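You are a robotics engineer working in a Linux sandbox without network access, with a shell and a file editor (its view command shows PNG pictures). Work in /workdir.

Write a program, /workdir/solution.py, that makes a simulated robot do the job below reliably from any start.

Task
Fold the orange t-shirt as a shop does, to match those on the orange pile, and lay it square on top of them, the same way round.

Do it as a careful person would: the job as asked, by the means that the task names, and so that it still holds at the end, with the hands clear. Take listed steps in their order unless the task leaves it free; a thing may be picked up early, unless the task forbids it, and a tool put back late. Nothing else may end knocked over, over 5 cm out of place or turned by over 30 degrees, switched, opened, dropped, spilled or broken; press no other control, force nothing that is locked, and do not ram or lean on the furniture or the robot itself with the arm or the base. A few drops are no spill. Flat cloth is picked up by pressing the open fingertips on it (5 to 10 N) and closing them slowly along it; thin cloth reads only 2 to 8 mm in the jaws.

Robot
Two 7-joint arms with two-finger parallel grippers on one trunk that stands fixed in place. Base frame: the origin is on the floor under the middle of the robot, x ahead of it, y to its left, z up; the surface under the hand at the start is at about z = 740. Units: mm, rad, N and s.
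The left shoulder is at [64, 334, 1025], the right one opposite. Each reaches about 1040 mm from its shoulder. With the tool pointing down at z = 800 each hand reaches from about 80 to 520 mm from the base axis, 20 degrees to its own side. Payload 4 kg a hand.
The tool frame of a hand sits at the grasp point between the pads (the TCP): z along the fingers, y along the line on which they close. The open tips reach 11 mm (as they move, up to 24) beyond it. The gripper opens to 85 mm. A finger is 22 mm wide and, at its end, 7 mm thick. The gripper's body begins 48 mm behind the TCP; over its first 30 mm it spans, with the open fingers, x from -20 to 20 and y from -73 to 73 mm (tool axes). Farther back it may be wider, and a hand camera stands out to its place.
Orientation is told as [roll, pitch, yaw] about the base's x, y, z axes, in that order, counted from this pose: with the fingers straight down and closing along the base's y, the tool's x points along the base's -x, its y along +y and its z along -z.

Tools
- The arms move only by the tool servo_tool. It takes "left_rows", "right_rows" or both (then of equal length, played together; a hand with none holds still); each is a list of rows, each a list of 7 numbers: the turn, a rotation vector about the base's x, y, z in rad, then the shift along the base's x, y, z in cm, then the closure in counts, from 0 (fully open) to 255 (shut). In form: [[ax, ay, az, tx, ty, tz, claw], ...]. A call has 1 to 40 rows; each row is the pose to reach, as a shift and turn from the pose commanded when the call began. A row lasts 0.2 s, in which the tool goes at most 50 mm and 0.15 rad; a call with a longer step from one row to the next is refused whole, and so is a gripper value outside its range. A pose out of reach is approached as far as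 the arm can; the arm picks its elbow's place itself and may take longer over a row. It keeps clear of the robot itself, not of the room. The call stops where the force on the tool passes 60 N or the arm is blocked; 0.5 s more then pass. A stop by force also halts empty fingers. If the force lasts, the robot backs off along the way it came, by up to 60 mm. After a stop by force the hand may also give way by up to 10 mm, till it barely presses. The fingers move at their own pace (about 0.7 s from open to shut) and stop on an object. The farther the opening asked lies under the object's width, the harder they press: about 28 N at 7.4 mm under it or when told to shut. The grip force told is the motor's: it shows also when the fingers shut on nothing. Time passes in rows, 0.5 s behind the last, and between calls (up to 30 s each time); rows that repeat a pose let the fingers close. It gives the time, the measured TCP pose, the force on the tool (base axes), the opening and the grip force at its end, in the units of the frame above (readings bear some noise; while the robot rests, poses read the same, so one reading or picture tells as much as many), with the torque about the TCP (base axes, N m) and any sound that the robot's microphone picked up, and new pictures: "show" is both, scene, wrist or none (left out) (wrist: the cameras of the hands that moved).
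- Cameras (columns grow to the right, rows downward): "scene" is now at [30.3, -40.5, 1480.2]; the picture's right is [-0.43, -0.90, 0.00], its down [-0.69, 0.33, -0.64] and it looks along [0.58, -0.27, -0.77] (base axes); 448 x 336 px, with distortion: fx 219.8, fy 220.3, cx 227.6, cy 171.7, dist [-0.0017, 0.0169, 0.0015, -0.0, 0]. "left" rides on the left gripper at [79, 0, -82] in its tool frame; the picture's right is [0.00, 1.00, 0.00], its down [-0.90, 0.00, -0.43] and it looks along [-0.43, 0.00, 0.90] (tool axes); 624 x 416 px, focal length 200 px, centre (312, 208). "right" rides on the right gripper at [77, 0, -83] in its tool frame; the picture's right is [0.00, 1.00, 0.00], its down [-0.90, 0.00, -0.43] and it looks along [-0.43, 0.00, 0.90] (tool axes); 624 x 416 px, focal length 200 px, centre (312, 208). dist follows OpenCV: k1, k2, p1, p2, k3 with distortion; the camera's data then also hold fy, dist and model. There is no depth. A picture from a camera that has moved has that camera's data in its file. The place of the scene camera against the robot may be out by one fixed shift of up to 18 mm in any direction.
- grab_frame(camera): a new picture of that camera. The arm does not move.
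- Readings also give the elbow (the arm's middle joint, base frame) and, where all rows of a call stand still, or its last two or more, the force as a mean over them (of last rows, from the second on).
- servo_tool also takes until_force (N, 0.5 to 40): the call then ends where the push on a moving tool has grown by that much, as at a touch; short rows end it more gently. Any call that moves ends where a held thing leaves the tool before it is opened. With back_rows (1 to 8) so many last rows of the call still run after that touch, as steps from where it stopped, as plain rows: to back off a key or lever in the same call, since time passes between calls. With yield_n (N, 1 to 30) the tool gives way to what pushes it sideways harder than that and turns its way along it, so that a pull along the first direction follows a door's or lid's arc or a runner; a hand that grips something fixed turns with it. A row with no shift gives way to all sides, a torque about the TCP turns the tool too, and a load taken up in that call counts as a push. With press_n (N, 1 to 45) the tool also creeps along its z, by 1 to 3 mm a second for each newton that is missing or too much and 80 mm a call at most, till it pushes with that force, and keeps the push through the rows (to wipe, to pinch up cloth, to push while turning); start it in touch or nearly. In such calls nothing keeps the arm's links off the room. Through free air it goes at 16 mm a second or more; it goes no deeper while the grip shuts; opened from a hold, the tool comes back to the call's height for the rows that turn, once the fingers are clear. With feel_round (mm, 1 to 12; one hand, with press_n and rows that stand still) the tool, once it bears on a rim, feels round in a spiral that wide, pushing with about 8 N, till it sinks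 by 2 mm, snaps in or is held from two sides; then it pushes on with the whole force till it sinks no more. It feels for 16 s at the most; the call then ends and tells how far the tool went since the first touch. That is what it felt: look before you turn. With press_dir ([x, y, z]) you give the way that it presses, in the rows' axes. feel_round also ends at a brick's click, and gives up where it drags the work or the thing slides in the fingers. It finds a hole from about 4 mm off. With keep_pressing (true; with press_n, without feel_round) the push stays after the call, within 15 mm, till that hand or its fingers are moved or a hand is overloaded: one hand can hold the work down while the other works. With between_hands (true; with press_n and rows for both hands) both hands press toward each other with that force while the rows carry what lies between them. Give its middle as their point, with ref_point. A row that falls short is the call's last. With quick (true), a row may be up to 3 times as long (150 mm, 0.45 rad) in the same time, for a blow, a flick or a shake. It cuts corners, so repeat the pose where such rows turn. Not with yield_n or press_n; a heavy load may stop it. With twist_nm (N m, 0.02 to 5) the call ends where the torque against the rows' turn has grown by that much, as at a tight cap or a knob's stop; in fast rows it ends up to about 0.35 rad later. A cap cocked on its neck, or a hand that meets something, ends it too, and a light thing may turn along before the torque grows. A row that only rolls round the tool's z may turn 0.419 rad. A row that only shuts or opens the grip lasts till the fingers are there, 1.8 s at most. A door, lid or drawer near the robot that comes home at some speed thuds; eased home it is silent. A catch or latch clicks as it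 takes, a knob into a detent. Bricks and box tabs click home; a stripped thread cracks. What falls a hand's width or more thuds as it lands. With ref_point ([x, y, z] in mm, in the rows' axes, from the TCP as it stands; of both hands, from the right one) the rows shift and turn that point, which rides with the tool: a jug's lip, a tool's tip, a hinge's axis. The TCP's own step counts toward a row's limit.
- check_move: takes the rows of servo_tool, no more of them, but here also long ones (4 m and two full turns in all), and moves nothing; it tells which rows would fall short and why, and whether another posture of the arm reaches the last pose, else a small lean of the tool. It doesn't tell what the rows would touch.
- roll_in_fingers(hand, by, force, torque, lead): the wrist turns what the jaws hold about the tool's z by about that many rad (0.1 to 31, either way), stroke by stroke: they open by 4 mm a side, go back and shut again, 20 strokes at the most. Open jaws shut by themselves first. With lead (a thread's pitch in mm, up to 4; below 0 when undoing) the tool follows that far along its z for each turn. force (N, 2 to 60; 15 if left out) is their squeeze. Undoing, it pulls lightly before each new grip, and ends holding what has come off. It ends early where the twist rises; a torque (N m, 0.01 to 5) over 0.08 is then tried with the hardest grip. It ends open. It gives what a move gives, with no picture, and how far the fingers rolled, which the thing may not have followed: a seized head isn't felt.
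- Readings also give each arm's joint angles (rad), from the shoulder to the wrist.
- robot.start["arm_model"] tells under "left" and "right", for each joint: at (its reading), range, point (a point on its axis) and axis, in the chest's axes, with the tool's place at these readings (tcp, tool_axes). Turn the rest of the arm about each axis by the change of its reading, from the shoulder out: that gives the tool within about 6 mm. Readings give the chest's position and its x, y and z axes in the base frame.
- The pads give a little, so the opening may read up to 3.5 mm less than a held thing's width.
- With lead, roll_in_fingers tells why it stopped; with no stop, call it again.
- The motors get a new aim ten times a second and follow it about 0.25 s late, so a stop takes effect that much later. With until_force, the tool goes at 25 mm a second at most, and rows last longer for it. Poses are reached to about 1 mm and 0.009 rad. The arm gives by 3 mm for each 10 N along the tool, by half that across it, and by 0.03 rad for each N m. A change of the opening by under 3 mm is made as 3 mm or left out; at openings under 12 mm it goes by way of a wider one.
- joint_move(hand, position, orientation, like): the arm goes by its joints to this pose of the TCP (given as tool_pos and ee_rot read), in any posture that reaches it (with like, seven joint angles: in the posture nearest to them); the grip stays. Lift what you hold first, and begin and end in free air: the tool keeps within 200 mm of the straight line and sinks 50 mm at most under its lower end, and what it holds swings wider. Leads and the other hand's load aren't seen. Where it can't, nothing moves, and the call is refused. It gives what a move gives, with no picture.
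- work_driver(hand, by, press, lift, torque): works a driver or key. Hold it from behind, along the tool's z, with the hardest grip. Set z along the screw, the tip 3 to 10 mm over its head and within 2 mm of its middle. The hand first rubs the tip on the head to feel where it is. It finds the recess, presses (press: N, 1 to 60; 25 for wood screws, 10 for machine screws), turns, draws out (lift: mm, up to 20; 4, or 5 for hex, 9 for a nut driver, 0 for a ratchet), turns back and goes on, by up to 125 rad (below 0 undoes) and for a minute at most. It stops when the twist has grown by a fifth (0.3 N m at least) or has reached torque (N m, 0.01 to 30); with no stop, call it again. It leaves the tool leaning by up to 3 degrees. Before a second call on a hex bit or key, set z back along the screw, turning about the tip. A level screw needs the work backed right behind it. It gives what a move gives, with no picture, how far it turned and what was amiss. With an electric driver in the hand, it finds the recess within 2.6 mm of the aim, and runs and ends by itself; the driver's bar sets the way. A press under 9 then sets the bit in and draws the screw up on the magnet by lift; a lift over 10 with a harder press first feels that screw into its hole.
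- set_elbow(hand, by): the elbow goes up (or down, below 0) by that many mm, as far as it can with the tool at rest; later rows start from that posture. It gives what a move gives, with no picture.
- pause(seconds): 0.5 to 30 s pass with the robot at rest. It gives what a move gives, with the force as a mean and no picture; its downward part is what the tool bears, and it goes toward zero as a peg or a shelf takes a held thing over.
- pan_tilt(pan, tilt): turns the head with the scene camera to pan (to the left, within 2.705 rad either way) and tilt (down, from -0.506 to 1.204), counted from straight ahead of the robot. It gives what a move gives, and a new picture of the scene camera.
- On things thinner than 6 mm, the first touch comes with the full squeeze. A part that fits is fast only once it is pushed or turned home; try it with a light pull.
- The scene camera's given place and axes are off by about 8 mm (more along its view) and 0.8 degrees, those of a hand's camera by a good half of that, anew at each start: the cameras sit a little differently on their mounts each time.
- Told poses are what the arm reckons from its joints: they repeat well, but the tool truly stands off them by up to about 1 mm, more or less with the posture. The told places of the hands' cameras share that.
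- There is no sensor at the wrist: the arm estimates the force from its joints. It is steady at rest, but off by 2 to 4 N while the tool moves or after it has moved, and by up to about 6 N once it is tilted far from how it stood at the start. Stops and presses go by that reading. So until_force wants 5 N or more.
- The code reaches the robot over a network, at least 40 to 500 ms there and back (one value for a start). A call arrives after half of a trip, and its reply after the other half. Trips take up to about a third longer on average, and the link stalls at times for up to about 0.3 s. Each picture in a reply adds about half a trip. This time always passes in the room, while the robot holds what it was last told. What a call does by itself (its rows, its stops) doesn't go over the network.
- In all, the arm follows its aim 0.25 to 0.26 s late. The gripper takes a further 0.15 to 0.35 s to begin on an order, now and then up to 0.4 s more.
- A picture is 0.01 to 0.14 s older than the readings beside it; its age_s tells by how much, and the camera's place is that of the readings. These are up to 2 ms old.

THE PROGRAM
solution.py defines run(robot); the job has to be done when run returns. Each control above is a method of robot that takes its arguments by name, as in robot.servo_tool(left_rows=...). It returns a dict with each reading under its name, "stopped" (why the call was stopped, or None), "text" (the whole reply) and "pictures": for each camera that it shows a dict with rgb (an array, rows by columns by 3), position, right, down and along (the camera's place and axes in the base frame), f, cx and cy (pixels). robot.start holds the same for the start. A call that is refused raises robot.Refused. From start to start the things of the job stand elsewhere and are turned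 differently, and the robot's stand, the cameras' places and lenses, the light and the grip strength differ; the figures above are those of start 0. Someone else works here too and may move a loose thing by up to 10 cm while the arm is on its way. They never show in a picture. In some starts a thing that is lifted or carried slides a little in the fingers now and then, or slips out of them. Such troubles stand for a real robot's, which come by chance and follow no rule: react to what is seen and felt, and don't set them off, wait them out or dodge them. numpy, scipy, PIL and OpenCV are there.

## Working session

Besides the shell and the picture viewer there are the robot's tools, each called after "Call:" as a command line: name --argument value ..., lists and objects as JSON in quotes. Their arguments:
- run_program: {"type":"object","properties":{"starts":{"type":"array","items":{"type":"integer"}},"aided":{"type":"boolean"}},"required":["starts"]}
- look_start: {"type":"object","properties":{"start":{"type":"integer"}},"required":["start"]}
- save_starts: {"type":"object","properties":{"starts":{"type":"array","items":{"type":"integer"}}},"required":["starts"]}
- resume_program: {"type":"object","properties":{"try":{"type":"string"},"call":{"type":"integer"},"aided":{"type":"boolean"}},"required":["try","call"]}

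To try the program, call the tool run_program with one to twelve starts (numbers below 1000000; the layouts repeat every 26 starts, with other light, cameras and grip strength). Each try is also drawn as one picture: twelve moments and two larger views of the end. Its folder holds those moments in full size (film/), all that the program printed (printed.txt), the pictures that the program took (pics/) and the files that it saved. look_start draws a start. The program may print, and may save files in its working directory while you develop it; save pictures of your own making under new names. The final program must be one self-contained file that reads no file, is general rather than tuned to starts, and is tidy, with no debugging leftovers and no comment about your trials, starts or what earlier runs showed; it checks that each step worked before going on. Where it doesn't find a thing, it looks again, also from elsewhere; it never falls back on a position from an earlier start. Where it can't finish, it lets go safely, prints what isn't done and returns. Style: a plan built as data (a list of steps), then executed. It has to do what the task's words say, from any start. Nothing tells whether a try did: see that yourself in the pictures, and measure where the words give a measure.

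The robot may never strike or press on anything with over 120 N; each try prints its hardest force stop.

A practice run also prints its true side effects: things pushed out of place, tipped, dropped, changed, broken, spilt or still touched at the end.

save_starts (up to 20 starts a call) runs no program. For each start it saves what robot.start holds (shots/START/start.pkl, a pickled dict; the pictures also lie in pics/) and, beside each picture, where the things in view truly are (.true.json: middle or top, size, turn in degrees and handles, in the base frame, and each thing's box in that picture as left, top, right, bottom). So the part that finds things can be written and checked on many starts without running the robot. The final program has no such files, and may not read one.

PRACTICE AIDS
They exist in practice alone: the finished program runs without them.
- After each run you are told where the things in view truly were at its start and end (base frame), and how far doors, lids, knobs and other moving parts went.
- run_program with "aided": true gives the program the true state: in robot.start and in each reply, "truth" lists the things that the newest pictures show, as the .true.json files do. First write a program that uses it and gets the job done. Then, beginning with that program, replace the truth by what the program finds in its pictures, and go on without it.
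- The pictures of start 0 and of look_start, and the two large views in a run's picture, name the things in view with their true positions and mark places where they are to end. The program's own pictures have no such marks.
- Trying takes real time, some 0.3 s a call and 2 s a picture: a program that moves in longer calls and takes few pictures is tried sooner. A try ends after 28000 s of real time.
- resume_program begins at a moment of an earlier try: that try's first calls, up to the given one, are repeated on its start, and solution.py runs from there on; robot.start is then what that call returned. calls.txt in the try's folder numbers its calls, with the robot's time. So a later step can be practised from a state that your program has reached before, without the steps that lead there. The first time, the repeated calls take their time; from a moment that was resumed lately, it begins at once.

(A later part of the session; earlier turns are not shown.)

View /tmp/m0.png

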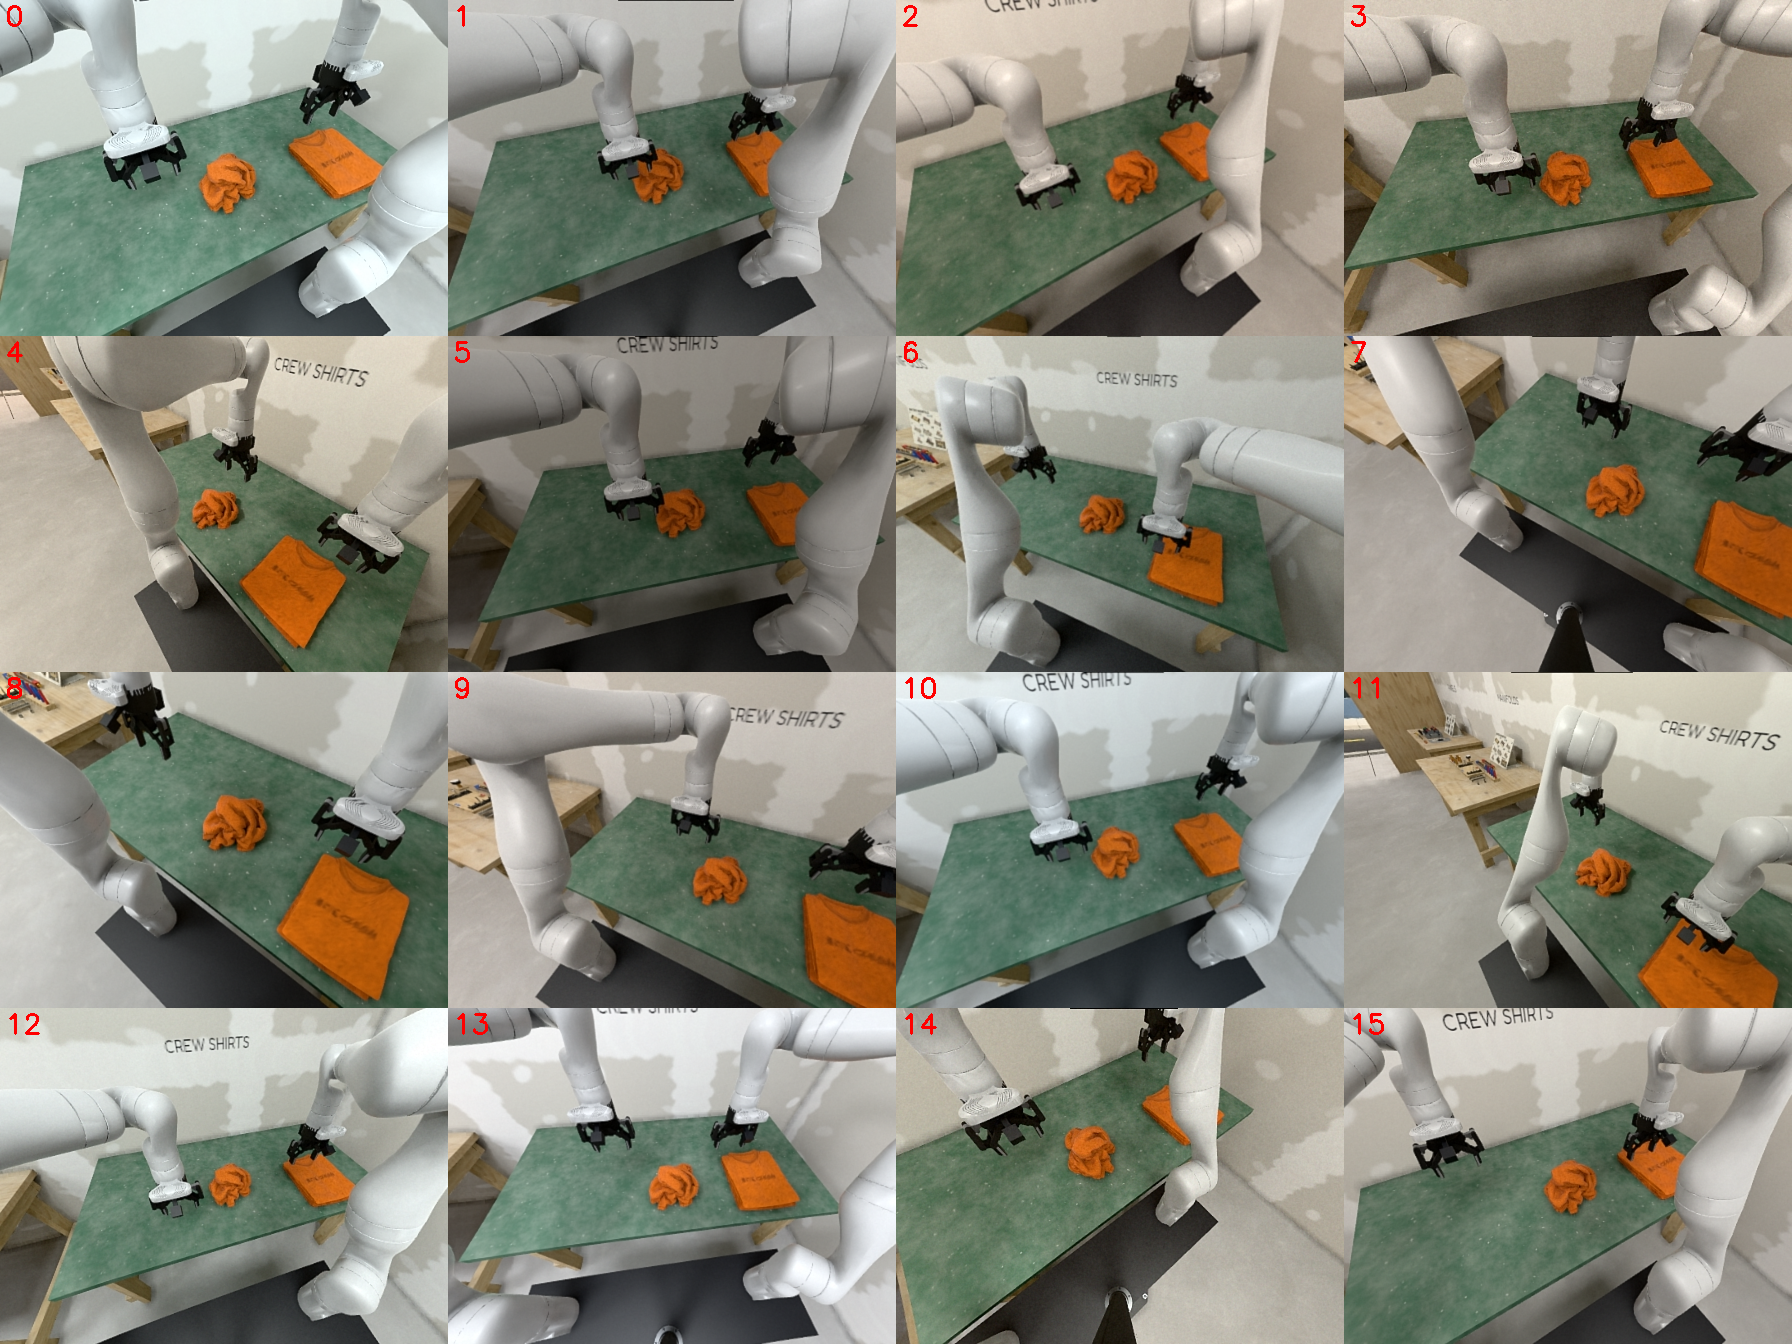

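View /tmp/m1.png

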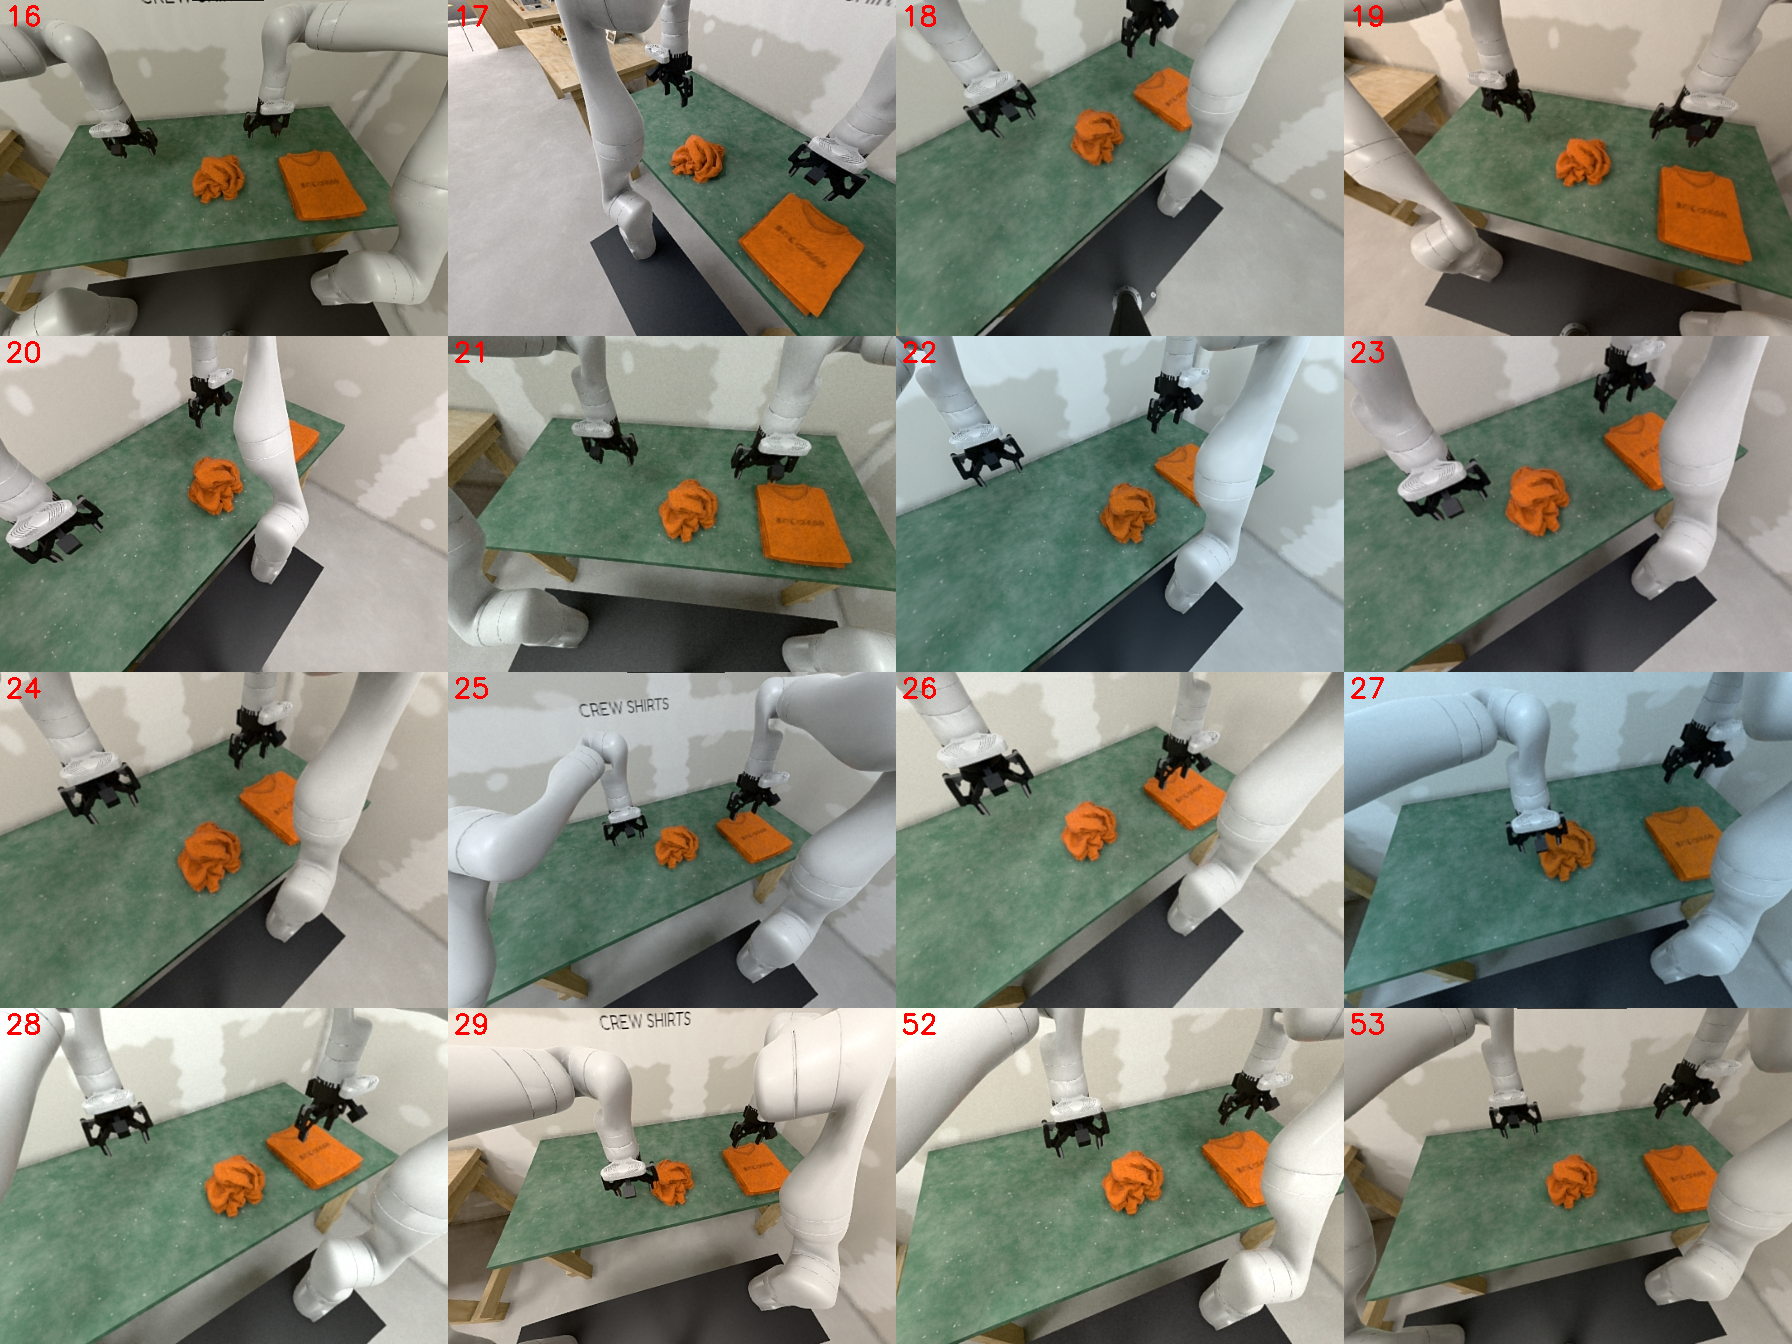

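View /tmp/t.png

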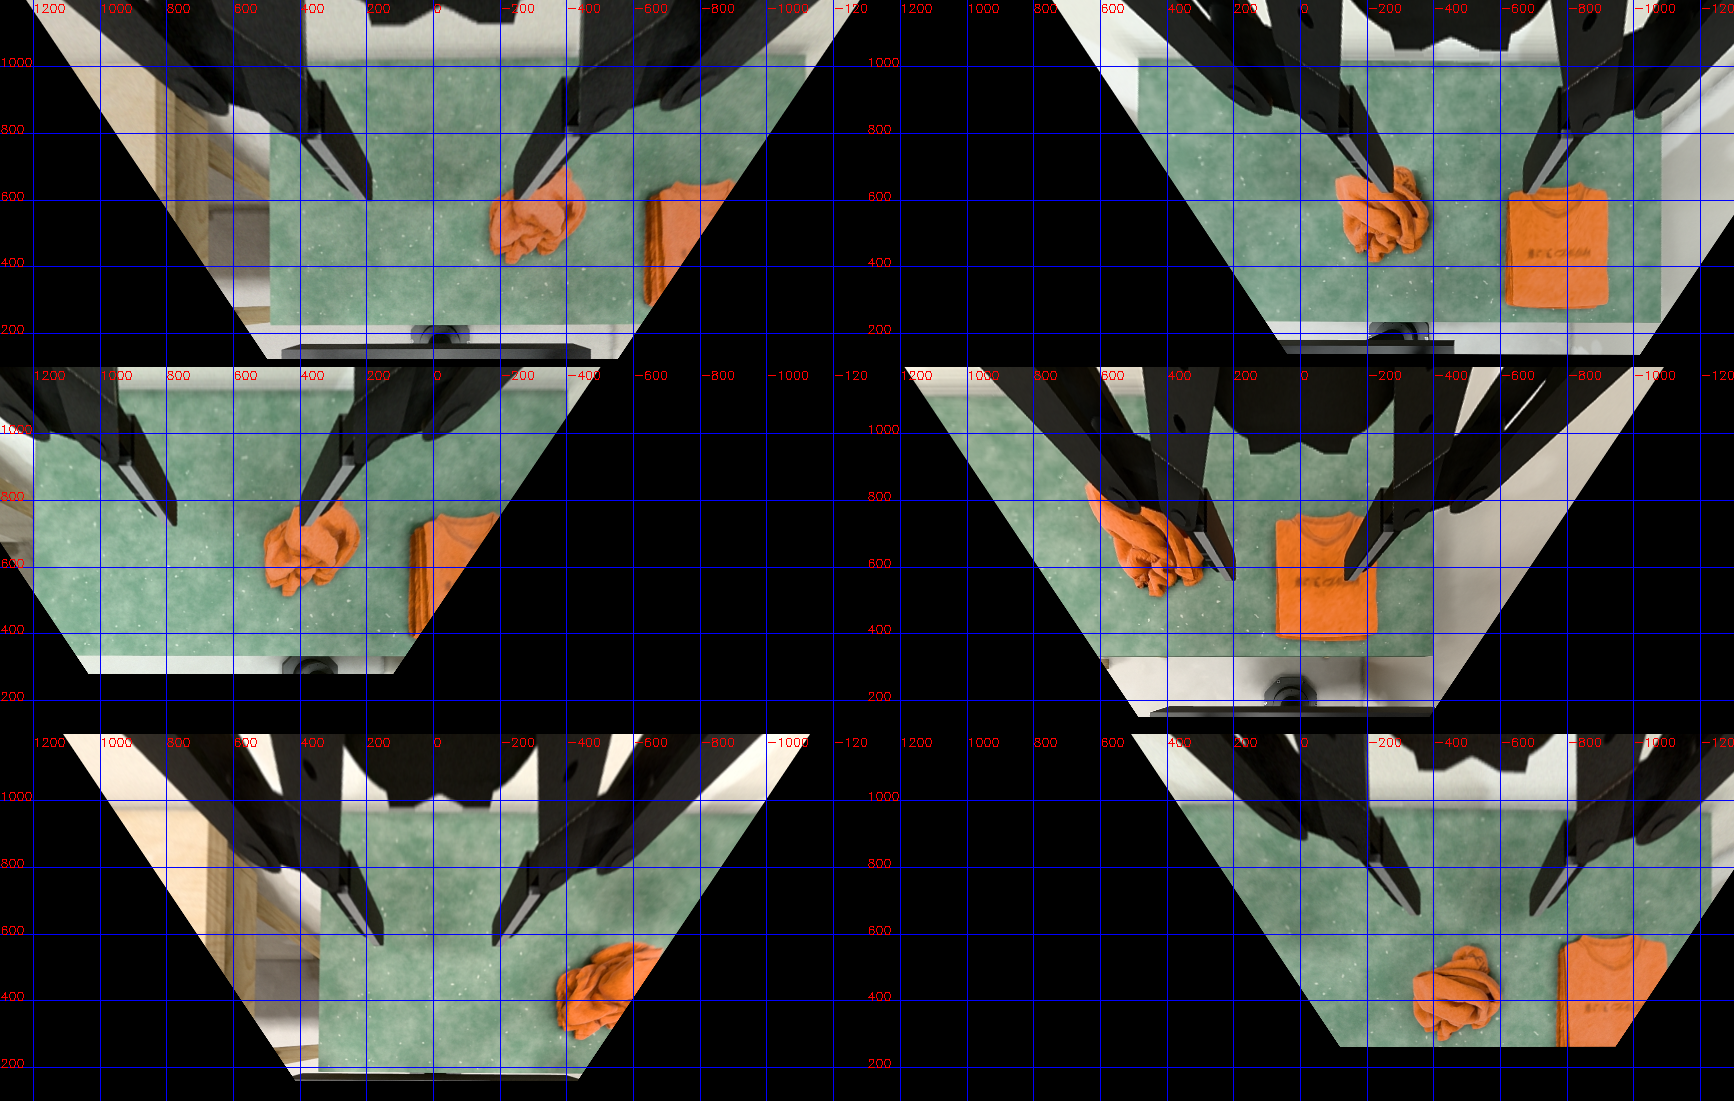

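```bash
cd /workdir; cat > dev/base.py <<'E'
import time, math
import numpy as np
from scipy.spatial.transform import Rotation as Rot

R_DOWN = np.diag([-1., 1., -1.])
def rz(a): return Rot.from_euler('z', a, degrees=True).as_matrix()
def ry(a): return Rot.from_euler('y', a, degrees=True).as_matrix()
def rx(a): return Rot.from_euler('x', a, degrees=True).as_matrix()

class Bot:
    def __init__(s, robot):
        s.r = robot; s.last = robot.start; s.t0 = time.time()
        s.claw = {h: (0 if s.last[h + '_finger_gap'] > 80 else 255 if s.last[h + '_finger_gap'] < 12 else 255*(1-s.last[h + '_finger_gap']/85)) for h in ('left', 'right')}
    def pos(s, h): return np.array(s.last[h + '_tool_pos'], float)
    def rot(s, h): return Rot.from_euler('xyz', s.last[h + '_ee_rot']).as_matrix()
    def log(s, tag):
        l = s.last
        print('%6.1f real %6.1f sim %s' % (time.time() - s.t0, l['time'], tag), 'STOP ' + str(l['stopped']) if l['stopped'] else '')
        for h in ('left', 'right'):
            print('      ', h, l[h + '_tool_pos'], l[h + '_ee_rot'], 'F', l[h + '_force'], 'gap', l[h + '_finger_gap'], l[h + '_gripper_force'])
        for t in l.get('truth', []) or []:
            if 'neck' in t: print('       TRUTH', t); break
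    def path(s, tag='', step=45., turn=.14, show=None, **kw):
        """kw: left=[(pos, R or None, claw or None), ...]; equal numbers of waypoints"""
        ways = {h: kw.pop(h) for h in ('left', 'right') if h in kw}
        cur = {h: (s.pos(h), s.rot(h)) for h in ways}
        seq = {h: [] for h in ways}
        for i in range(len(next(iter(ways.values())))):
            n = 1; tg = {}
            for h in ways:
                w = list(ways[h][i]) + [None, None]
                p = cur[h][0] if w[0] is None else np.array(w[0], float); R = cur[h][1] if w[1] is None else w[1]
                if w[2] is not None: s.claw[h] = w[2]
                rv = Rot.from_matrix(R @ cur[h][1].T).as_rotvec()
                n = max(n, math.ceil(np.linalg.norm(p - cur[h][0]) / step), math.ceil(np.linalg.norm(rv) / turn))
                tg[h] = (p, R, rv)
            for h in ways:
                p, R, rv = tg[h]
                for k in range(1, n + 1):
                    seq[h].append((cur[h][0] + (p - cur[h][0]) * k / n, Rot.from_rotvec(rv * k / n).as_matrix() @ cur[h][1], s.claw[h]))
                cur[h] = (p, R)
        N = len(next(iter(seq.values())))
        base = {h: (s.pos(h), s.rot(h)) for h in ways}
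        for a in range(0, N, 40):
            args = dict(kw)
            for h in ways:
                p0, R0 = base[h]
                args[h + '_rows'] = [[*map(float, Rot.from_matrix(R @ R0.T).as_rotvec()), *map(float, (p - p0) / 10), int(c)] for p, R, c in seq[h][a:a + 40]]
                base[h] = seq[h][min(a + 40, N) - 1][:2]
            if show and a + 40 >= N: args['show'] = show
            s.last = s.r.servo_tool(**args)
            if s.last['stopped']: break
        s.log(tag)
        return s.last
    def grab(s, *cams):
        for c in cams: s.r.grab_frame(camera=c)
E
cat > dev/e1.py <<'E'
def run(robot):
    b = Bot(robot); I = np.eye(3)
    print(robot.start.keys()); print([a for a in dir(robot) if not a.startswith('_')])
    for h,sg in (('left',1),('right',-1)):
        for p in [(600,334*sg,760),(750,334*sg,760),(800,334*sg,760),(400,-250*sg,760),(400,-350*sg,760),(450,0,1400),(450,0,1500)]:
            d=(np.array(p)-b.pos(h))/10
            r=robot.check_move(**{h+'_rows':[[0,0,0,*map(float,d),0]]})
            print(h,p,{k:v for k,v in r.items() if k!='pictures'})
    b.log('checks')
    b.path('look', left=[((520,60,960),I)], right=[((470,-462,1000),I)], show='both')
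    print(b.last['text']); print(b.last.keys())
    b.path('look2', left=[((560,60,930),ry(25))], right=[((540,-462,900),ry(25))], show='wrist')
    b.path('over', left=[((450,60,930),I)], right=[((400,-400,1100),I)])
    b.path('down', left=[((450,60,840),I)], show='wrist')
    b.path('shut', left=[(None,None,255)], show='wrist')
    b.path('lift', left=[((450,60,1100),I)], show='both')
    b.path('lift', left=[((500,100,1450),ry(-80))], right=[((400,-450,1150),rx(70)@rz(90))], show='both')
    b.last = robot.pause(seconds=3); b.log('pause')
    b.grab('scene','right')
E
cat dev/base.py dev/e1.py > solution.py
```

```text
(no output)
```

Call:
run_program --starts '[7]' --aided true

```text
start 7: the program ran to its end; ended at 30 s after 24 calls; force stops 0; side effects: cs tee is still touched; picture: runs/004_start7/film.png
truly, at the start (base frame, mm): orange t-shirt middle [449.0, 61.0, 781.0], its own corners (two of the hem, then the upper outer ends) [[309.0, 87.0, 742.0], [447.0, 79.0, 741.0], [374.0, -27.0, 743.0], [370.0, 130.0, 741.0]], the middle of its top edge [589.0, 70.0, 749.0], 13% lying open; folded orange t-shirt middle [466.0, -462.0, 769.0], turned -89.0 degrees; folded orange t-shirt middle [472.0, -458.0, 749.0], turned -91.0 degrees
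truly, at the end (base frame, mm): orange t-shirt middle [537.0, 86.0, 1170.0], its own corners (two of the hem, then the upper outer ends) [[549.0, 104.0, 1069.0], [576.0, 87.0, 1212.0], [553.0, 40.0, 1054.0], [531.0, 70.0, 936.0]], the middle of its top edge [625.0, 89.0, 961.0], 8% lying open; folded orange t-shirt middle [466.0, -462.0, 769.0], turned -89.0 degrees; folded orange t-shirt middle [472.0, -458.0, 749.0], turned -91.0 degrees
 [[450.0, -52.0, 770.0], [589.0, 78.0, 742.0], [439.0, 180.0, 747.0], [305.0, 84.0, 752.0]], 'top_z': 857.0, 'own_corners': [[309.0, 87.0, 742.0], [447.0, 79.0, 741.0], [374.0, -27.0, 743.0], [370.0, 130.0, 741.0]], 'lies_open': 0.13, 'neck': [589.0, 70.0, 749.0]}
  86.8 real   19.1 sim shut 
       left [450.5, 59.4, 839.9] [-0.002, 0.001, 0.001] F [-0.1, 0.7, 2.0] gap 9.5 39.7
       right [399.2, -400.0, 1100.2] [0.001, 0.0, 0.003] F [-2.8, -1.7, -0.5] gap 85.1 0.1
       TRUTH {'name': 'orange t-shirt', 'centre': [450.0, 64.0, 777.0], 'corners': [[452.0, -52.0, 773.0], [589.0, 77.0, 742.0], [439.0, 180.0, 747.0], [305.0, 85.0, 752.0]], 'top_z': 861.0, 'own_corners': [[309.0, 86.0, 742.0], [446.0, 81.0, 741.0], [374.0, -26.0, 745.0], [370.0, 130.0, 741.0]], 'lies_open': 0.13, 'neck': [589.0, 70.0, 749.0]}
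 125.3 real   21.3 sim lift 
       left [449.8, 60.7, 1099.9] [0.003, 0.002, 0.0] F [0.7, -0.7, -2.7] gap 9.5 39.7
       right [399.6, -399.9, 1100.1] [0.001, 0.0, 0.003] F [-3.1, -1.3, -0.5] gap 85.1 0.1
       TRUTH {'name': 'orange t-shirt', 'centre': [457.0, 64.0, 912.0], 'corners': [[547.0, -38.0, 795.0], [575.0, 94.0, 751.0], [373.0, 149.0, 745.0], [334.0, 42.0, 828.0]], 'top_z': 1122.0, 'own_corners': [[365.0, 32.0, 819.0], [475.0, 56.0, 926.0], [505.0, -19.0, 774.0], [361.0, 111.0, 741.0]], 'lies_open': 0.11, 'neck': [575.0, 94.0, 751.0]}
 172.2 real   24.7 sim lift 
       left [485.6, 88.2, 1350.3] [0.002, -0.999, 0.0] F [0.9, -1.5, -2.7] gap 9.5 39.0
       right [399.7, -432.7, 1134.4] [0.34, -0.827, 0.827] F [-3.8, -0.7, -1.2] gap 85.1 0.1
       TRUTH {'name': 'orange t-shirt', 'centre': [539.0, 86.0, 1170.0], 'corners': [[550.0, -6.0, 1073.0], [642.0, 65.0, 976.0], [549.0, 176.0, 1185.0], [436.0, 56.0, 939.0]], 'top_z': 1381.0, 'own_corners': [[553.0, 104.0, 1069.0], [577.0, 86.0, 1213.0], [557.0, 40.0, 1054.0], [540.0, 70.0, 937.0]], 'lies_open': 0.08, 'neck': [633.0, 92.0, 962.0]}
 220.3 real   29.1 sim pause 
       left [485.6, 88.7, 1350.3] [0.0, -0.999, 0.002] F [0.3, -1.3, -2.5] gap 9.5 39.3
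       right [399.5, -432.9, 1134.7] [0.34, -0.827, 0.825] F [-3.5, -0.5, -1.5] gap 85.1 0.0
       TRUTH {'name': 'orange t-shirt', 'centre': [537.0, 86.0, 1170.0], 'corners': [[545.0, -6.0, 1073.0], [634.0, 62.0, 975.0], [547.0, 177.0, 1184.0], [433.0, 54.0, 940.0]], 'top_z': 1381.0, 'own_corners': [[549.0, 104.0, 1069.0], [576.0, 87.0, 1212.0], [553.0, 40.0, 1054.0], [531.0, 70.0, 936.0]], 'lies_open': 0.08, 'neck': [625.0, 89.0, 961.0]}
```

```bash
cd /workdir/runs/004_start7; ls . pics film; cat calls.txt | cut -c1-200; grep -v TRUTH printed.txt | cut -c1-900
```

```text
.:
calls.txt
film
film.png
pics
printed.txt
solution.py

film:
00_0s.png
01_8s.png
02_8s.png
03_14s.png
04_19s.png
05_19s.png
06_21s.png
07_21s.png
08_25s.png
09_30s.png
10_30s.png
11_30s.png

pics:
000_left.json
000_left.png
000_right.json
000_right.png
000_scene.json
000_scene.png
015_left.json
015_left.png
015_right.json
015_right.png
015_scene.json
015_scene.png
016_left.json
016_left.png
016_right.json
016_right.png
019_left.json
019_left.png
020_left.json
020_left.png
022_left.json
022_left.png
022_scene.json
022_scene.png
023_left.json
023_left.png
023_right.json
023_right.png
023_scene.json
023_scene.png
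025_scene.json
025_scene.png
026_right.json
026_right.png
1 0.2 s check_move
2 0.6 s check_move
3 0.9 s check_move
4 1.3 s check_move
5 1.6 s check_move
6 2.0 s check_move
7 2.4 s check_move
8 2.8 s check_move
9 3.1 s check_move
10 3.5 s check_move
11 3.9 s check_move
12 4.2 s check_move
13 4.6 s check_move
14 5.0 s check_move
15 8.2 s servo_tool
16 11.3 s servo_tool
17 13.9 s servo_tool
18 15.4 s servo_tool
19 19.1 s servo_tool
20 21.3 s servo_tool
21 24.7 s servo_tool
22 29.1 s pause
23 29.5 s grab_frame
24 30.1 s grab_frame
dict_keys(['stopped', 'text', 'time', 'left_tool_pos', 'left_ee_rot', 'left_force', 'left_wrist_torque', 'left_finger_gap', 'left_gripper_force', 'left_joint angles', 'left_elbow', 'right_tool_pos', 'right_ee_rot', 'right_force', 'right_wrist_torque', 'right_finger_gap', 'right_gripper_force', 'right_joint angles', 'right_elbow', 'chest position', 'chest axes', 'head pan, tilt', 'truth', 'pictures', 'arm_model'])
['Refused', 'start']
left (600, 334, 760) {'stopped': None, 'text': 'every row is in reach', 'every row is in reach': '', 'truth': [{'name': 'orange t-shirt', 'centre': [449.0, 61.0, 781.0], 'corners': [[450.0, -53.0, 769.0], [589.0, 78.0, 742.0], [439.0, 180.0, 747.0], [305.0, 84.0, 752.0]], 'top_z': 881.0, 'own_corners': [[309.0, 87.0, 742.0], [447.0, 79.0, 741.0], [374.0, -27.0, 743.0], [370.0, 130.0, 741.0]], 'lies_open': 0.13, 'neck': [589.0, 70.0, 749.0]}, {'name': 'folded orange t-shirt', 'centre': [466.0, -462.0, 769.0], 'size': [286.0, 372.0, 20.0], 'yaw': -89.0, 'tilt': 0, 'foot_top_z': [760.0, 779.0]}, {'name': 'folded orange t-shirt', 'centre': [472.0, -458.0, 749.0], 'size': [286.0, 372.0, 20.0], 'yaw': -91.0, 'tilt': 0, 'foot_top_z': [736.0, 762.0]}]}
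left (750, 334, 760) {'stopped': None, 'text': 'every row is in reach', 'every row is in reach': '', 'truth': [{'name': 'orange t-shirt', 'centre': [449.0, 61.0, 781.0], 'corners': [[450.0, -53.0, 769.0], [589.0, 78.0, 742.0], [439.0, 180.0, 747.0], [305.0, 84.0, 752.0]], 'top_z': 881.0, 'own_corners': [[309.0, 87.0, 742.0], [447.0, 79.0, 741.0], [374.0, -27.0, 743.0], [370.0, 130.0, 741.0]], 'lies_open': 0.13, 'neck': [589.0, 70.0, 749.0]}, {'name': 'folded orange t-shirt', 'centre': [466.0, -462.0, 769.0], 'size': [286.0, 372.0, 20.0], 'yaw': -89.0, 'tilt': 0, 'foot_top_z': [760.0, 779.0]}, {'name': 'folded orange t-shirt', 'centre': [472.0, -458.0, 749.0], 'size': [286.0, 372.0, 20.0], 'yaw': -91.0, 'tilt': 0, 'foot_top_z': [736.0, 762.0]}]}
left (800, 334, 760) {'stopped': None, 'text': 'left hand would fall short: row 1 (row 1: joint 7 at its end (1 is at the shoulder); short by 10.0 mm and 0.0 rad; no clear posture reaches the last pose from here; it does with the tool turned by [0.192, -0.192, 0.0] rad about the base axes)', 'left hand would fall short': 'row 1 (row 1: joint 7 at its end (1 is at the shoulder); short by 10.0 mm and 0.0 rad; no clear posture reaches the last pose from here; it does with the tool turned by [0.192, -0.192, 0.0] rad about the base axes)', 'truth': [{'name': 'orange t-shirt', 'centre': [449.0, 61.0, 781.0], 'corners': [[450.0, -53.0, 769.0], [589.0, 78.0, 742.0], [439.0, 180.0, 747.0], [305.0, 84.0, 752.0]], 'top_z': 881.0, 'own_corners': [[309.0, 87.0, 742.0], [447.0, 79.0, 741.0], [374.0, -27.0, 743.0], [370.0, 130.0, 741.0]], 'lies_open': 0.13, 'neck': [589.0, 70.0, 749.0]}, {'name': 'fold
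left (400, -250, 760) {'stopped': None, 'text': 'left hand would fall short: row 1 (row 1: the arm would meet the other arm; short by 253.0 mm and 0.0 rad; no clear posture reaches the last pose from here; it does with the tool turned by [0.0, -0.262, 0.0] rad about the base axes)', 'left hand would fall short': 'row 1 (row 1: the arm would meet the other arm; short by 253.0 mm and 0.0 rad; no clear posture reaches the last pose from here; it does with the tool turned by [0.0, -0.262, 0.0] rad about the base axes)', 'truth': [{'name': 'orange t-shirt', 'centre': [449.0, 61.0, 781.0], 'corners': [[450.0, -53.0, 769.0], [589.0, 78.0, 742.0], [439.0, 180.0, 747.0], [305.0, 84.0, 752.0]], 'top_z': 881.0, 'own_corners': [[309.0, 87.0, 742.0], [447.0, 79.0, 741.0], [374.0, -27.0, 743.0], [370.0, 130.0, 741.0]], 'lies_open': 0.13, 'neck': [589.0, 70.0, 749.0]}, {'name': 'folded orange t-shirt',
left (400, -350, 760) {'stopped': None, 'text': 'left hand would fall short: row 1 (row 1: the arm would meet the other arm; short by 351.0 mm and 0.0 rad; no clear posture reaches the last pose from here; it does with the tool turned by [-0.192, -0.192, 0.0] rad about the base axes)', 'left hand would fall short': 'row 1 (row 1: the arm would meet the other arm; short by 351.0 mm and 0.0 rad; no clear posture reaches the last pose from here; it does with the tool turned by [-0.192, -0.192, 0.0] rad about the base axes)', 'truth': [{'name': 'orange t-shirt', 'centre': [449.0, 61.0, 781.0], 'corners': [[450.0, -53.0, 769.0], [589.0, 78.0, 742.0], [439.0, 180.0, 747.0], [305.0, 84.0, 752.0]], 'top_z': 881.0, 'own_corners': [[309.0, 87.0, 742.0], [447.0, 79.0, 741.0], [374.0, -27.0, 743.0], [370.0, 130.0, 741.0]], 'lies_open': 0.13, 'neck': [589.0, 70.0, 749.0]}, {'name': 'folded orange t-s
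left (450, 0, 1400) {'stopped': None, 'text': 'left hand would fall short: row 1 (row 1: joint 6 at its end (1 is at the shoulder); short by 176.0 mm and 0.0 rad; no clear posture reaches the last pose from here)', 'left hand would fall short': 'row 1 (row 1: joint 6 at its end (1 is at the shoulder); short by 176.0 mm and 0.0 rad; no clear posture reaches the last pose from here)', 'truth': [{'name': 'orange t-shirt', 'centre': [449.0, 61.0, 781.0], 'corners': [[450.0, -53.0, 769.0], [589.0, 78.0, 742.0], [439.0, 180.0, 747.0], [305.0, 84.0, 752.0]], 'top_z': 881.0, 'own_corners': [[309.0, 87.0, 742.0], [447.0, 79.0, 741.0], [374.0, -27.0, 743.0], [370.0, 130.0, 741.0]], 'lies_open': 0.13, 'neck': [589.0, 70.0, 749.0]}, {'name': 'folded orange t-shirt', 'centre': [466.0, -462.0, 769.0], 'size': [286.0, 372.0, 20.0], 'yaw': -89.0, 'tilt': 0, 'foot_top_z': [760.0, 779.0]}, {'name': 'folde
left (450, 0, 1500) {'stopped': None, 'text': 'left hand would fall short: row 1 (row 1: joint 6 at its end (1 is at the shoulder); short by 271.0 mm and 0.0 rad; no clear posture reaches the last pose from here)', 'left hand would fall short': 'row 1 (row 1: joint 6 at its end (1 is at the shoulder); short by 271.0 mm and 0.0 rad; no clear posture reaches the last pose from here)', 'truth': [{'name': 'orange t-shirt', 'centre': [449.0, 61.0, 781.0], 'corners': [[450.0, -53.0, 769.0], [589.0, 78.0, 742.0], [439.0, 180.0, 747.0], [305.0, 84.0, 752.0]], 'top_z': 881.0, 'own_corners': [[309.0, 87.0, 742.0], [447.0, 79.0, 741.0], [374.0, -27.0, 743.0], [370.0, 130.0, 741.0]], 'lies_open': 0.13, 'neck': [589.0, 70.0, 749.0]}, {'name': 'folded orange t-shirt', 'centre': [466.0, -462.0, 769.0], 'size': [286.0, 372.0, 20.0], 'yaw': -89.0, 'tilt': 0, 'foot_top_z': [760.0, 779.0]}, {'name': 'folde
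right (600, -334, 760) {'stopped': None, 'text': 'every row is in reach', 'every row is in reach': '', 'truth': [{'name': 'orange t-shirt', 'centre': [449.0, 61.0, 781.0], 'corners': [[450.0, -53.0, 769.0], [589.0, 78.0, 742.0], [439.0, 180.0, 747.0], [305.0, 84.0, 752.0]], 'top_z': 881.0, 'own_corners': [[309.0, 87.0, 742.0], [447.0, 79.0, 741.0], [374.0, -27.0, 743.0], [370.0, 130.0, 741.0]], 'lies_open': 0.13, 'neck': [589.0, 70.0, 749.0]}, {'name': 'folded orange t-shirt', 'centre': [466.0, -462.0, 769.0], 'size': [286.0, 372.0, 20.0], 'yaw': -89.0, 'tilt': 0, 'foot_top_z': [760.0, 779.0]}, {'name': 'folded orange t-shirt', 'centre': [472.0, -458.0, 749.0], 'size': [286.0, 372.0, 20.0], 'yaw': -91.0, 'tilt': 0, 'foot_top_z': [736.0, 762.0]}]}
right (750, -334, 760) {'stopped': None, 'text': 'every row is in reach', 'every row is in reach': '', 'truth': [{'name': 'orange t-shirt', 'centre': [449.0, 61.0, 781.0], 'corners': [[450.0, -53.0, 769.0], [589.0, 78.0, 742.0], [439.0, 180.0, 747.0], [305.0, 84.0, 752.0]], 'top_z': 881.0, 'own_corners': [[309.0, 87.0, 742.0], [447.0, 79.0, 741.0], [374.0, -27.0, 743.0], [370.0, 130.0, 741.0]], 'lies_open': 0.13, 'neck': [589.0, 70.0, 749.0]}, {'name': 'folded orange t-shirt', 'centre': [466.0, -462.0, 769.0], 'size': [286.0, 372.0, 20.0], 'yaw': -89.0, 'tilt': 0, 'foot_top_z': [760.0, 779.0]}, {'name': 'folded orange t-shirt', 'centre': [472.0, -458.0, 749.0], 'size': [286.0, 372.0, 20.0], 'yaw': -91.0, 'tilt': 0, 'foot_top_z': [736.0, 762.0]}]}
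right (800, -334, 760) {'stopped': None, 'text': 'right hand would fall short: row 1 (row 1: joint 7 at its end (1 is at the shoulder); short by 16.0 mm and 0.0 rad; no clear posture reaches the last pose from here; it does with the tool turned by [0.0, -0.262, 0.0] rad about the base axes)', 'right hand would fall short': 'row 1 (row 1: joint 7 at its end (1 is at the shoulder); short by 16.0 mm and 0.0 rad; no clear posture reaches the last pose from here; it does with the tool turned by [0.0, -0.262, 0.0] rad about the base axes)', 'truth': [{'name': 'orange t-shirt', 'centre': [449.0, 61.0, 781.0], 'corners': [[450.0, -53.0, 769.0], [589.0, 78.0, 742.0], [439.0, 180.0, 747.0], [305.0, 84.0, 752.0]], 'top_z': 881.0, 'own_corners': [[309.0, 87.0, 742.0], [447.0, 79.0, 741.0], [374.0, -27.0, 743.0], [370.0, 130.0, 741.0]], 'lies_open': 0.13, 'neck': [589.0, 70.0, 749.0]}, {'name': 'fold
right (400, 250, 760) {'stopped': None, 'text': 'right hand would fall short: row 1 (row 1: the arm would meet the other arm; short by 242.0 mm and 0.0 rad; no clear posture reaches the last pose from here; it does with the tool turned by [0.192, -0.192, 0.0] rad about the base axes)', 'right hand would fall short': 'row 1 (row 1: the arm would meet the other arm; short by 242.0 mm and 0.0 rad; no clear posture reaches the last pose from here; it does with the tool turned by [0.192, -0.192, 0.0] rad about the base axes)', 'truth': [{'name': 'orange t-shirt', 'centre': [449.0, 61.0, 781.0], 'corners': [[450.0, -53.0, 769.0], [589.0, 78.0, 742.0], [439.0, 180.0, 747.0], [305.0, 84.0, 752.0]], 'top_z': 881.0, 'own_corners': [[309.0, 87.0, 742.0], [447.0, 79.0, 741.0], [374.0, -27.0, 743.0], [370.0, 130.0, 741.0]], 'lies_open': 0.13, 'neck': [589.0, 70.0, 749.0]}, {'name': 'folded orange t-s
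right (400, 350, 760) {'stopped': None, 'text': 'right hand would fall short: row 1 (row 1: the arm would meet the other arm; short by 340.0 mm and 0.0 rad; no clear posture reaches the last pose from here; it does with the tool turned by [0.367, -0.367, 0.0] rad about the base axes)', 'right hand would fall short': 'row 1 (row 1: the arm would meet the other arm; short by 340.0 mm and 0.0 rad; no clear posture reaches the last pose from here; it does with the tool turned by [0.367, -0.367, 0.0] rad about the base axes)', 'truth': [{'name': 'orange t-shirt', 'centre': [449.0, 61.0, 781.0], 'corners': [[450.0, -53.0, 769.0], [589.0, 78.0, 742.0], [439.0, 180.0, 747.0], [305.0, 84.0, 752.0]], 'top_z': 881.0, 'own_corners': [[309.0, 87.0, 742.0], [447.0, 79.0, 741.0], [374.0, -27.0, 743.0], [370.0, 130.0, 741.0]], 'lies_open': 0.13, 'neck': [589.0, 70.0, 749.0]}, {'name': 'folded orange t-s
right (450, 0, 1400) {'stopped': None, 'text': 'right hand would fall short: row 1 (row 1: joint 6 at its end (1 is at the shoulder); short by 178.0 mm and 0.0 rad; no clear posture reaches the last pose from here)', 'right hand would fall short': 'row 1 (row 1: joint 6 at its end (1 is at the shoulder); short by 178.0 mm and 0.0 rad; no clear posture reaches the last pose from here)', 'truth': [{'name': 'orange t-shirt', 'centre': [449.0, 61.0, 781.0], 'corners': [[450.0, -53.0, 769.0], [589.0, 78.0, 742.0], [439.0, 180.0, 747.0], [305.0, 84.0, 752.0]], 'top_z': 881.0, 'own_corners': [[309.0, 87.0, 742.0], [447.0, 79.0, 741.0], [374.0, -27.0, 743.0], [370.0, 130.0, 741.0]], 'lies_open': 0.13, 'neck': [589.0, 70.0, 749.0]}, {'name': 'folded orange t-shirt', 'centre': [466.0, -462.0, 769.0], 'size': [286.0, 372.0, 20.0], 'yaw': -89.0, 'tilt': 0, 'foot_top_z': [760.0, 779.0]}, {'name': 'fo
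right (450, 0, 1500) {'stopped': None, 'text': 'right hand would fall short: row 1 (row 1: joint 6 at its end (1 is at the shoulder); short by 270.0 mm and 0.0 rad; no clear posture reaches the last pose from here)', 'right hand would fall short': 'row 1 (row 1: joint 6 at its end (1 is at the shoulder); short by 270.0 mm and 0.0 rad; no clear posture reaches the last pose from here)', 'truth': [{'name': 'orange t-shirt', 'centre': [449.0, 61.0, 781.0], 'corners': [[450.0, -53.0, 769.0], [589.0, 78.0, 742.0], [439.0, 180.0, 747.0], [305.0, 84.0, 752.0]], 'top_z': 881.0, 'own_corners': [[309.0, 87.0, 742.0], [447.0, 79.0, 741.0], [374.0, -27.0, 743.0], [370.0, 130.0, 741.0]], 'lies_open': 0.13, 'neck': [589.0, 70.0, 749.0]}, {'name': 'folded orange t-shirt', 'centre': [466.0, -462.0, 769.0], 'size': [286.0, 372.0, 20.0], 'yaw': -89.0, 'tilt': 0, 'foot_top_z': [760.0, 779.0]}, {'name': 'fo
  14.4 real    0.0 sim checks 
       left [427.1, 171.3, 1059.3] [0.0, -0.002, -0.002] F [0.0, 0.0, 0.0] gap 85.1 0.0
       right [432.9, -154.9, 1074.2] [0.0, 0.002, 0.0] F [0.0, 0.0, 0.0] gap 85.1 0.1
  20.5 real    8.2 sim look 
       left [519.8, 60.3, 960.3] [0.0, -0.002, 0.0] F [-1.3, 1.8, 0.5] gap 85.1 0.0
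       right [470.8, -460.8, 999.7] [0.002, 0.002, 0.0] F [-1.8, -1.0, 0.1] gap 85.1 0.1
time: 8.2
left_tool_pos: [519.8, 60.3, 960.3]
left_ee_rot: [0.0, -0.002, 0.0]
left_force: [-1.3, 1.8, 0.5]
left_wrist_torque: [-0.31, -0.15, 0.06]
left_finger_gap: 85.1
left_gripper_force: 0.0
left_joint angles: [0.274, 0.644, -0.461, 1.299, 0.284, 1.262, 2.402]
left_elbow: [302.0, 267.9, 1362.9]
right_tool_pos: [470.8, -460.8, 999.7]
right_ee_rot: [0.002, 0.002, 0.0]
right_force: [-1.8, -1.0, 0.1]
right_wrist_torque: [0.22, -0.32, 0.14]
right_finger_gap: 85.1
right_gripper_force: 0.1
right_joint angles: [-0.93, 0.497, -0.949, 1.581, 0.415, 1.281, 3.058]
right_elbow: [171.1, -492.0, 1397.0]
left joints allow a turn about the tool's z of: [1.047, -6.283]
right joints allow a turn about the tool's z of: [6.283, -0.698]
chest position: [-0.0, 0.1, 1024.6]
chest axes: [[1.0, 0.0, 0.0], [0.0, 1.0, 0.0], [0.0, 0.0, 1.0]]
head pan, tilt: [0.511, 1.141]
dict_keys(['stopped', 'text', 'time', 'left_tool_pos', 'left_ee_rot', 'left_force', 'left_wrist_torque', 'left_finger_gap', 'left_gripper_force', 'left_joint angles', 'left_elbow', 'right_tool_pos', 'right_ee_rot', 'right_force', 'right_wrist_torque', 'right_finger_gap', 'right_gripper_force', 'right_joint angles', 'right_elbow', "left joints allow a turn about the tool's z of", "right joints allow a turn about the tool's z of", 'chest position', 'chest axes', 'head pan, tilt', 'truth', 'pictures'])
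  24.5 real   11.3 sim look2 
       left [560.1, 60.3, 929.7] [0.002, 0.438, 0.0] F [-0.9, 1.2, 0.4] gap 85.1 0.0
       right [539.4, -463.4, 900.2] [-0.004, 0.435, -0.001] F [-2.4, -0.2, 0.5] gap 85.1 0.1
  27.2 real   13.9 sim over 
       left [449.6, 60.2, 930.1] [-0.002, 0.001, 0.001] F [-1.5, -0.1, 0.2] gap 85.1 0.1
       right [399.2, -399.9, 1100.2] [0.0, -0.002, 0.003] F [-2.3, -1.5, -0.2] gap 85.1 0.1
  35.9 real   15.4 sim down 
       left [449.9, 59.4, 840.0] [0.0, 0.003, 0.001] F [-0.2, 0.9, 1.8] gap 85.1 0.2
       right [399.2, -400.0, 1100.2] [0.001, 0.0, 0.003] F [-2.8, -1.8, -0.4] gap 85.1 0.1
  86.8 real   19.1 sim shut 
       left [450.5, 59.4, 839.9] [-0.002, 0.001, 0.001] F [-0.1, 0.7, 2.0] gap 9.5 39.7
       right [399.2, -400.0, 1100.2] [0.001, 0.0, 0.003] F [-2.8, -1.7, -0.5] gap 85.1 0.1
 125.3 real   21.3 sim lift 
       left [449.8, 60.7, 1099.9] [0.003, 0.002, 0.0] F [0.7, -0.7, -2.7] gap 9.5 39.7
       right [399.6, -399.9, 1100.1] [0.001, 0.0, 0.003] F [-3.1, -1.3, -0.5] gap 85.1 0.1
 172.2 real   24.7 sim lift 
       left [485.6, 88.2, 1350.3] [0.002, -0.999, 0.0] F [0.9, -1.5, -2.7] gap 9.5 39.0
       right [399.7, -432.7, 1134.4] [0.34, -0.827, 0.827] F [-3.8, -0.7, -1.2] gap 85.1 0.1
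 220.3 real   29.1 sim pause 
       left [485.6, 88.7, 1350.3] [0.0, -0.999, 0.002] F [0.3, -1.3, -2.5] gap 9.5 39.3
       right [399.5, -432.9, 1134.7] [0.34, -0.827, 0.825] F [-3.5, -0.5, -1.5] gap 85.1 0.0
```

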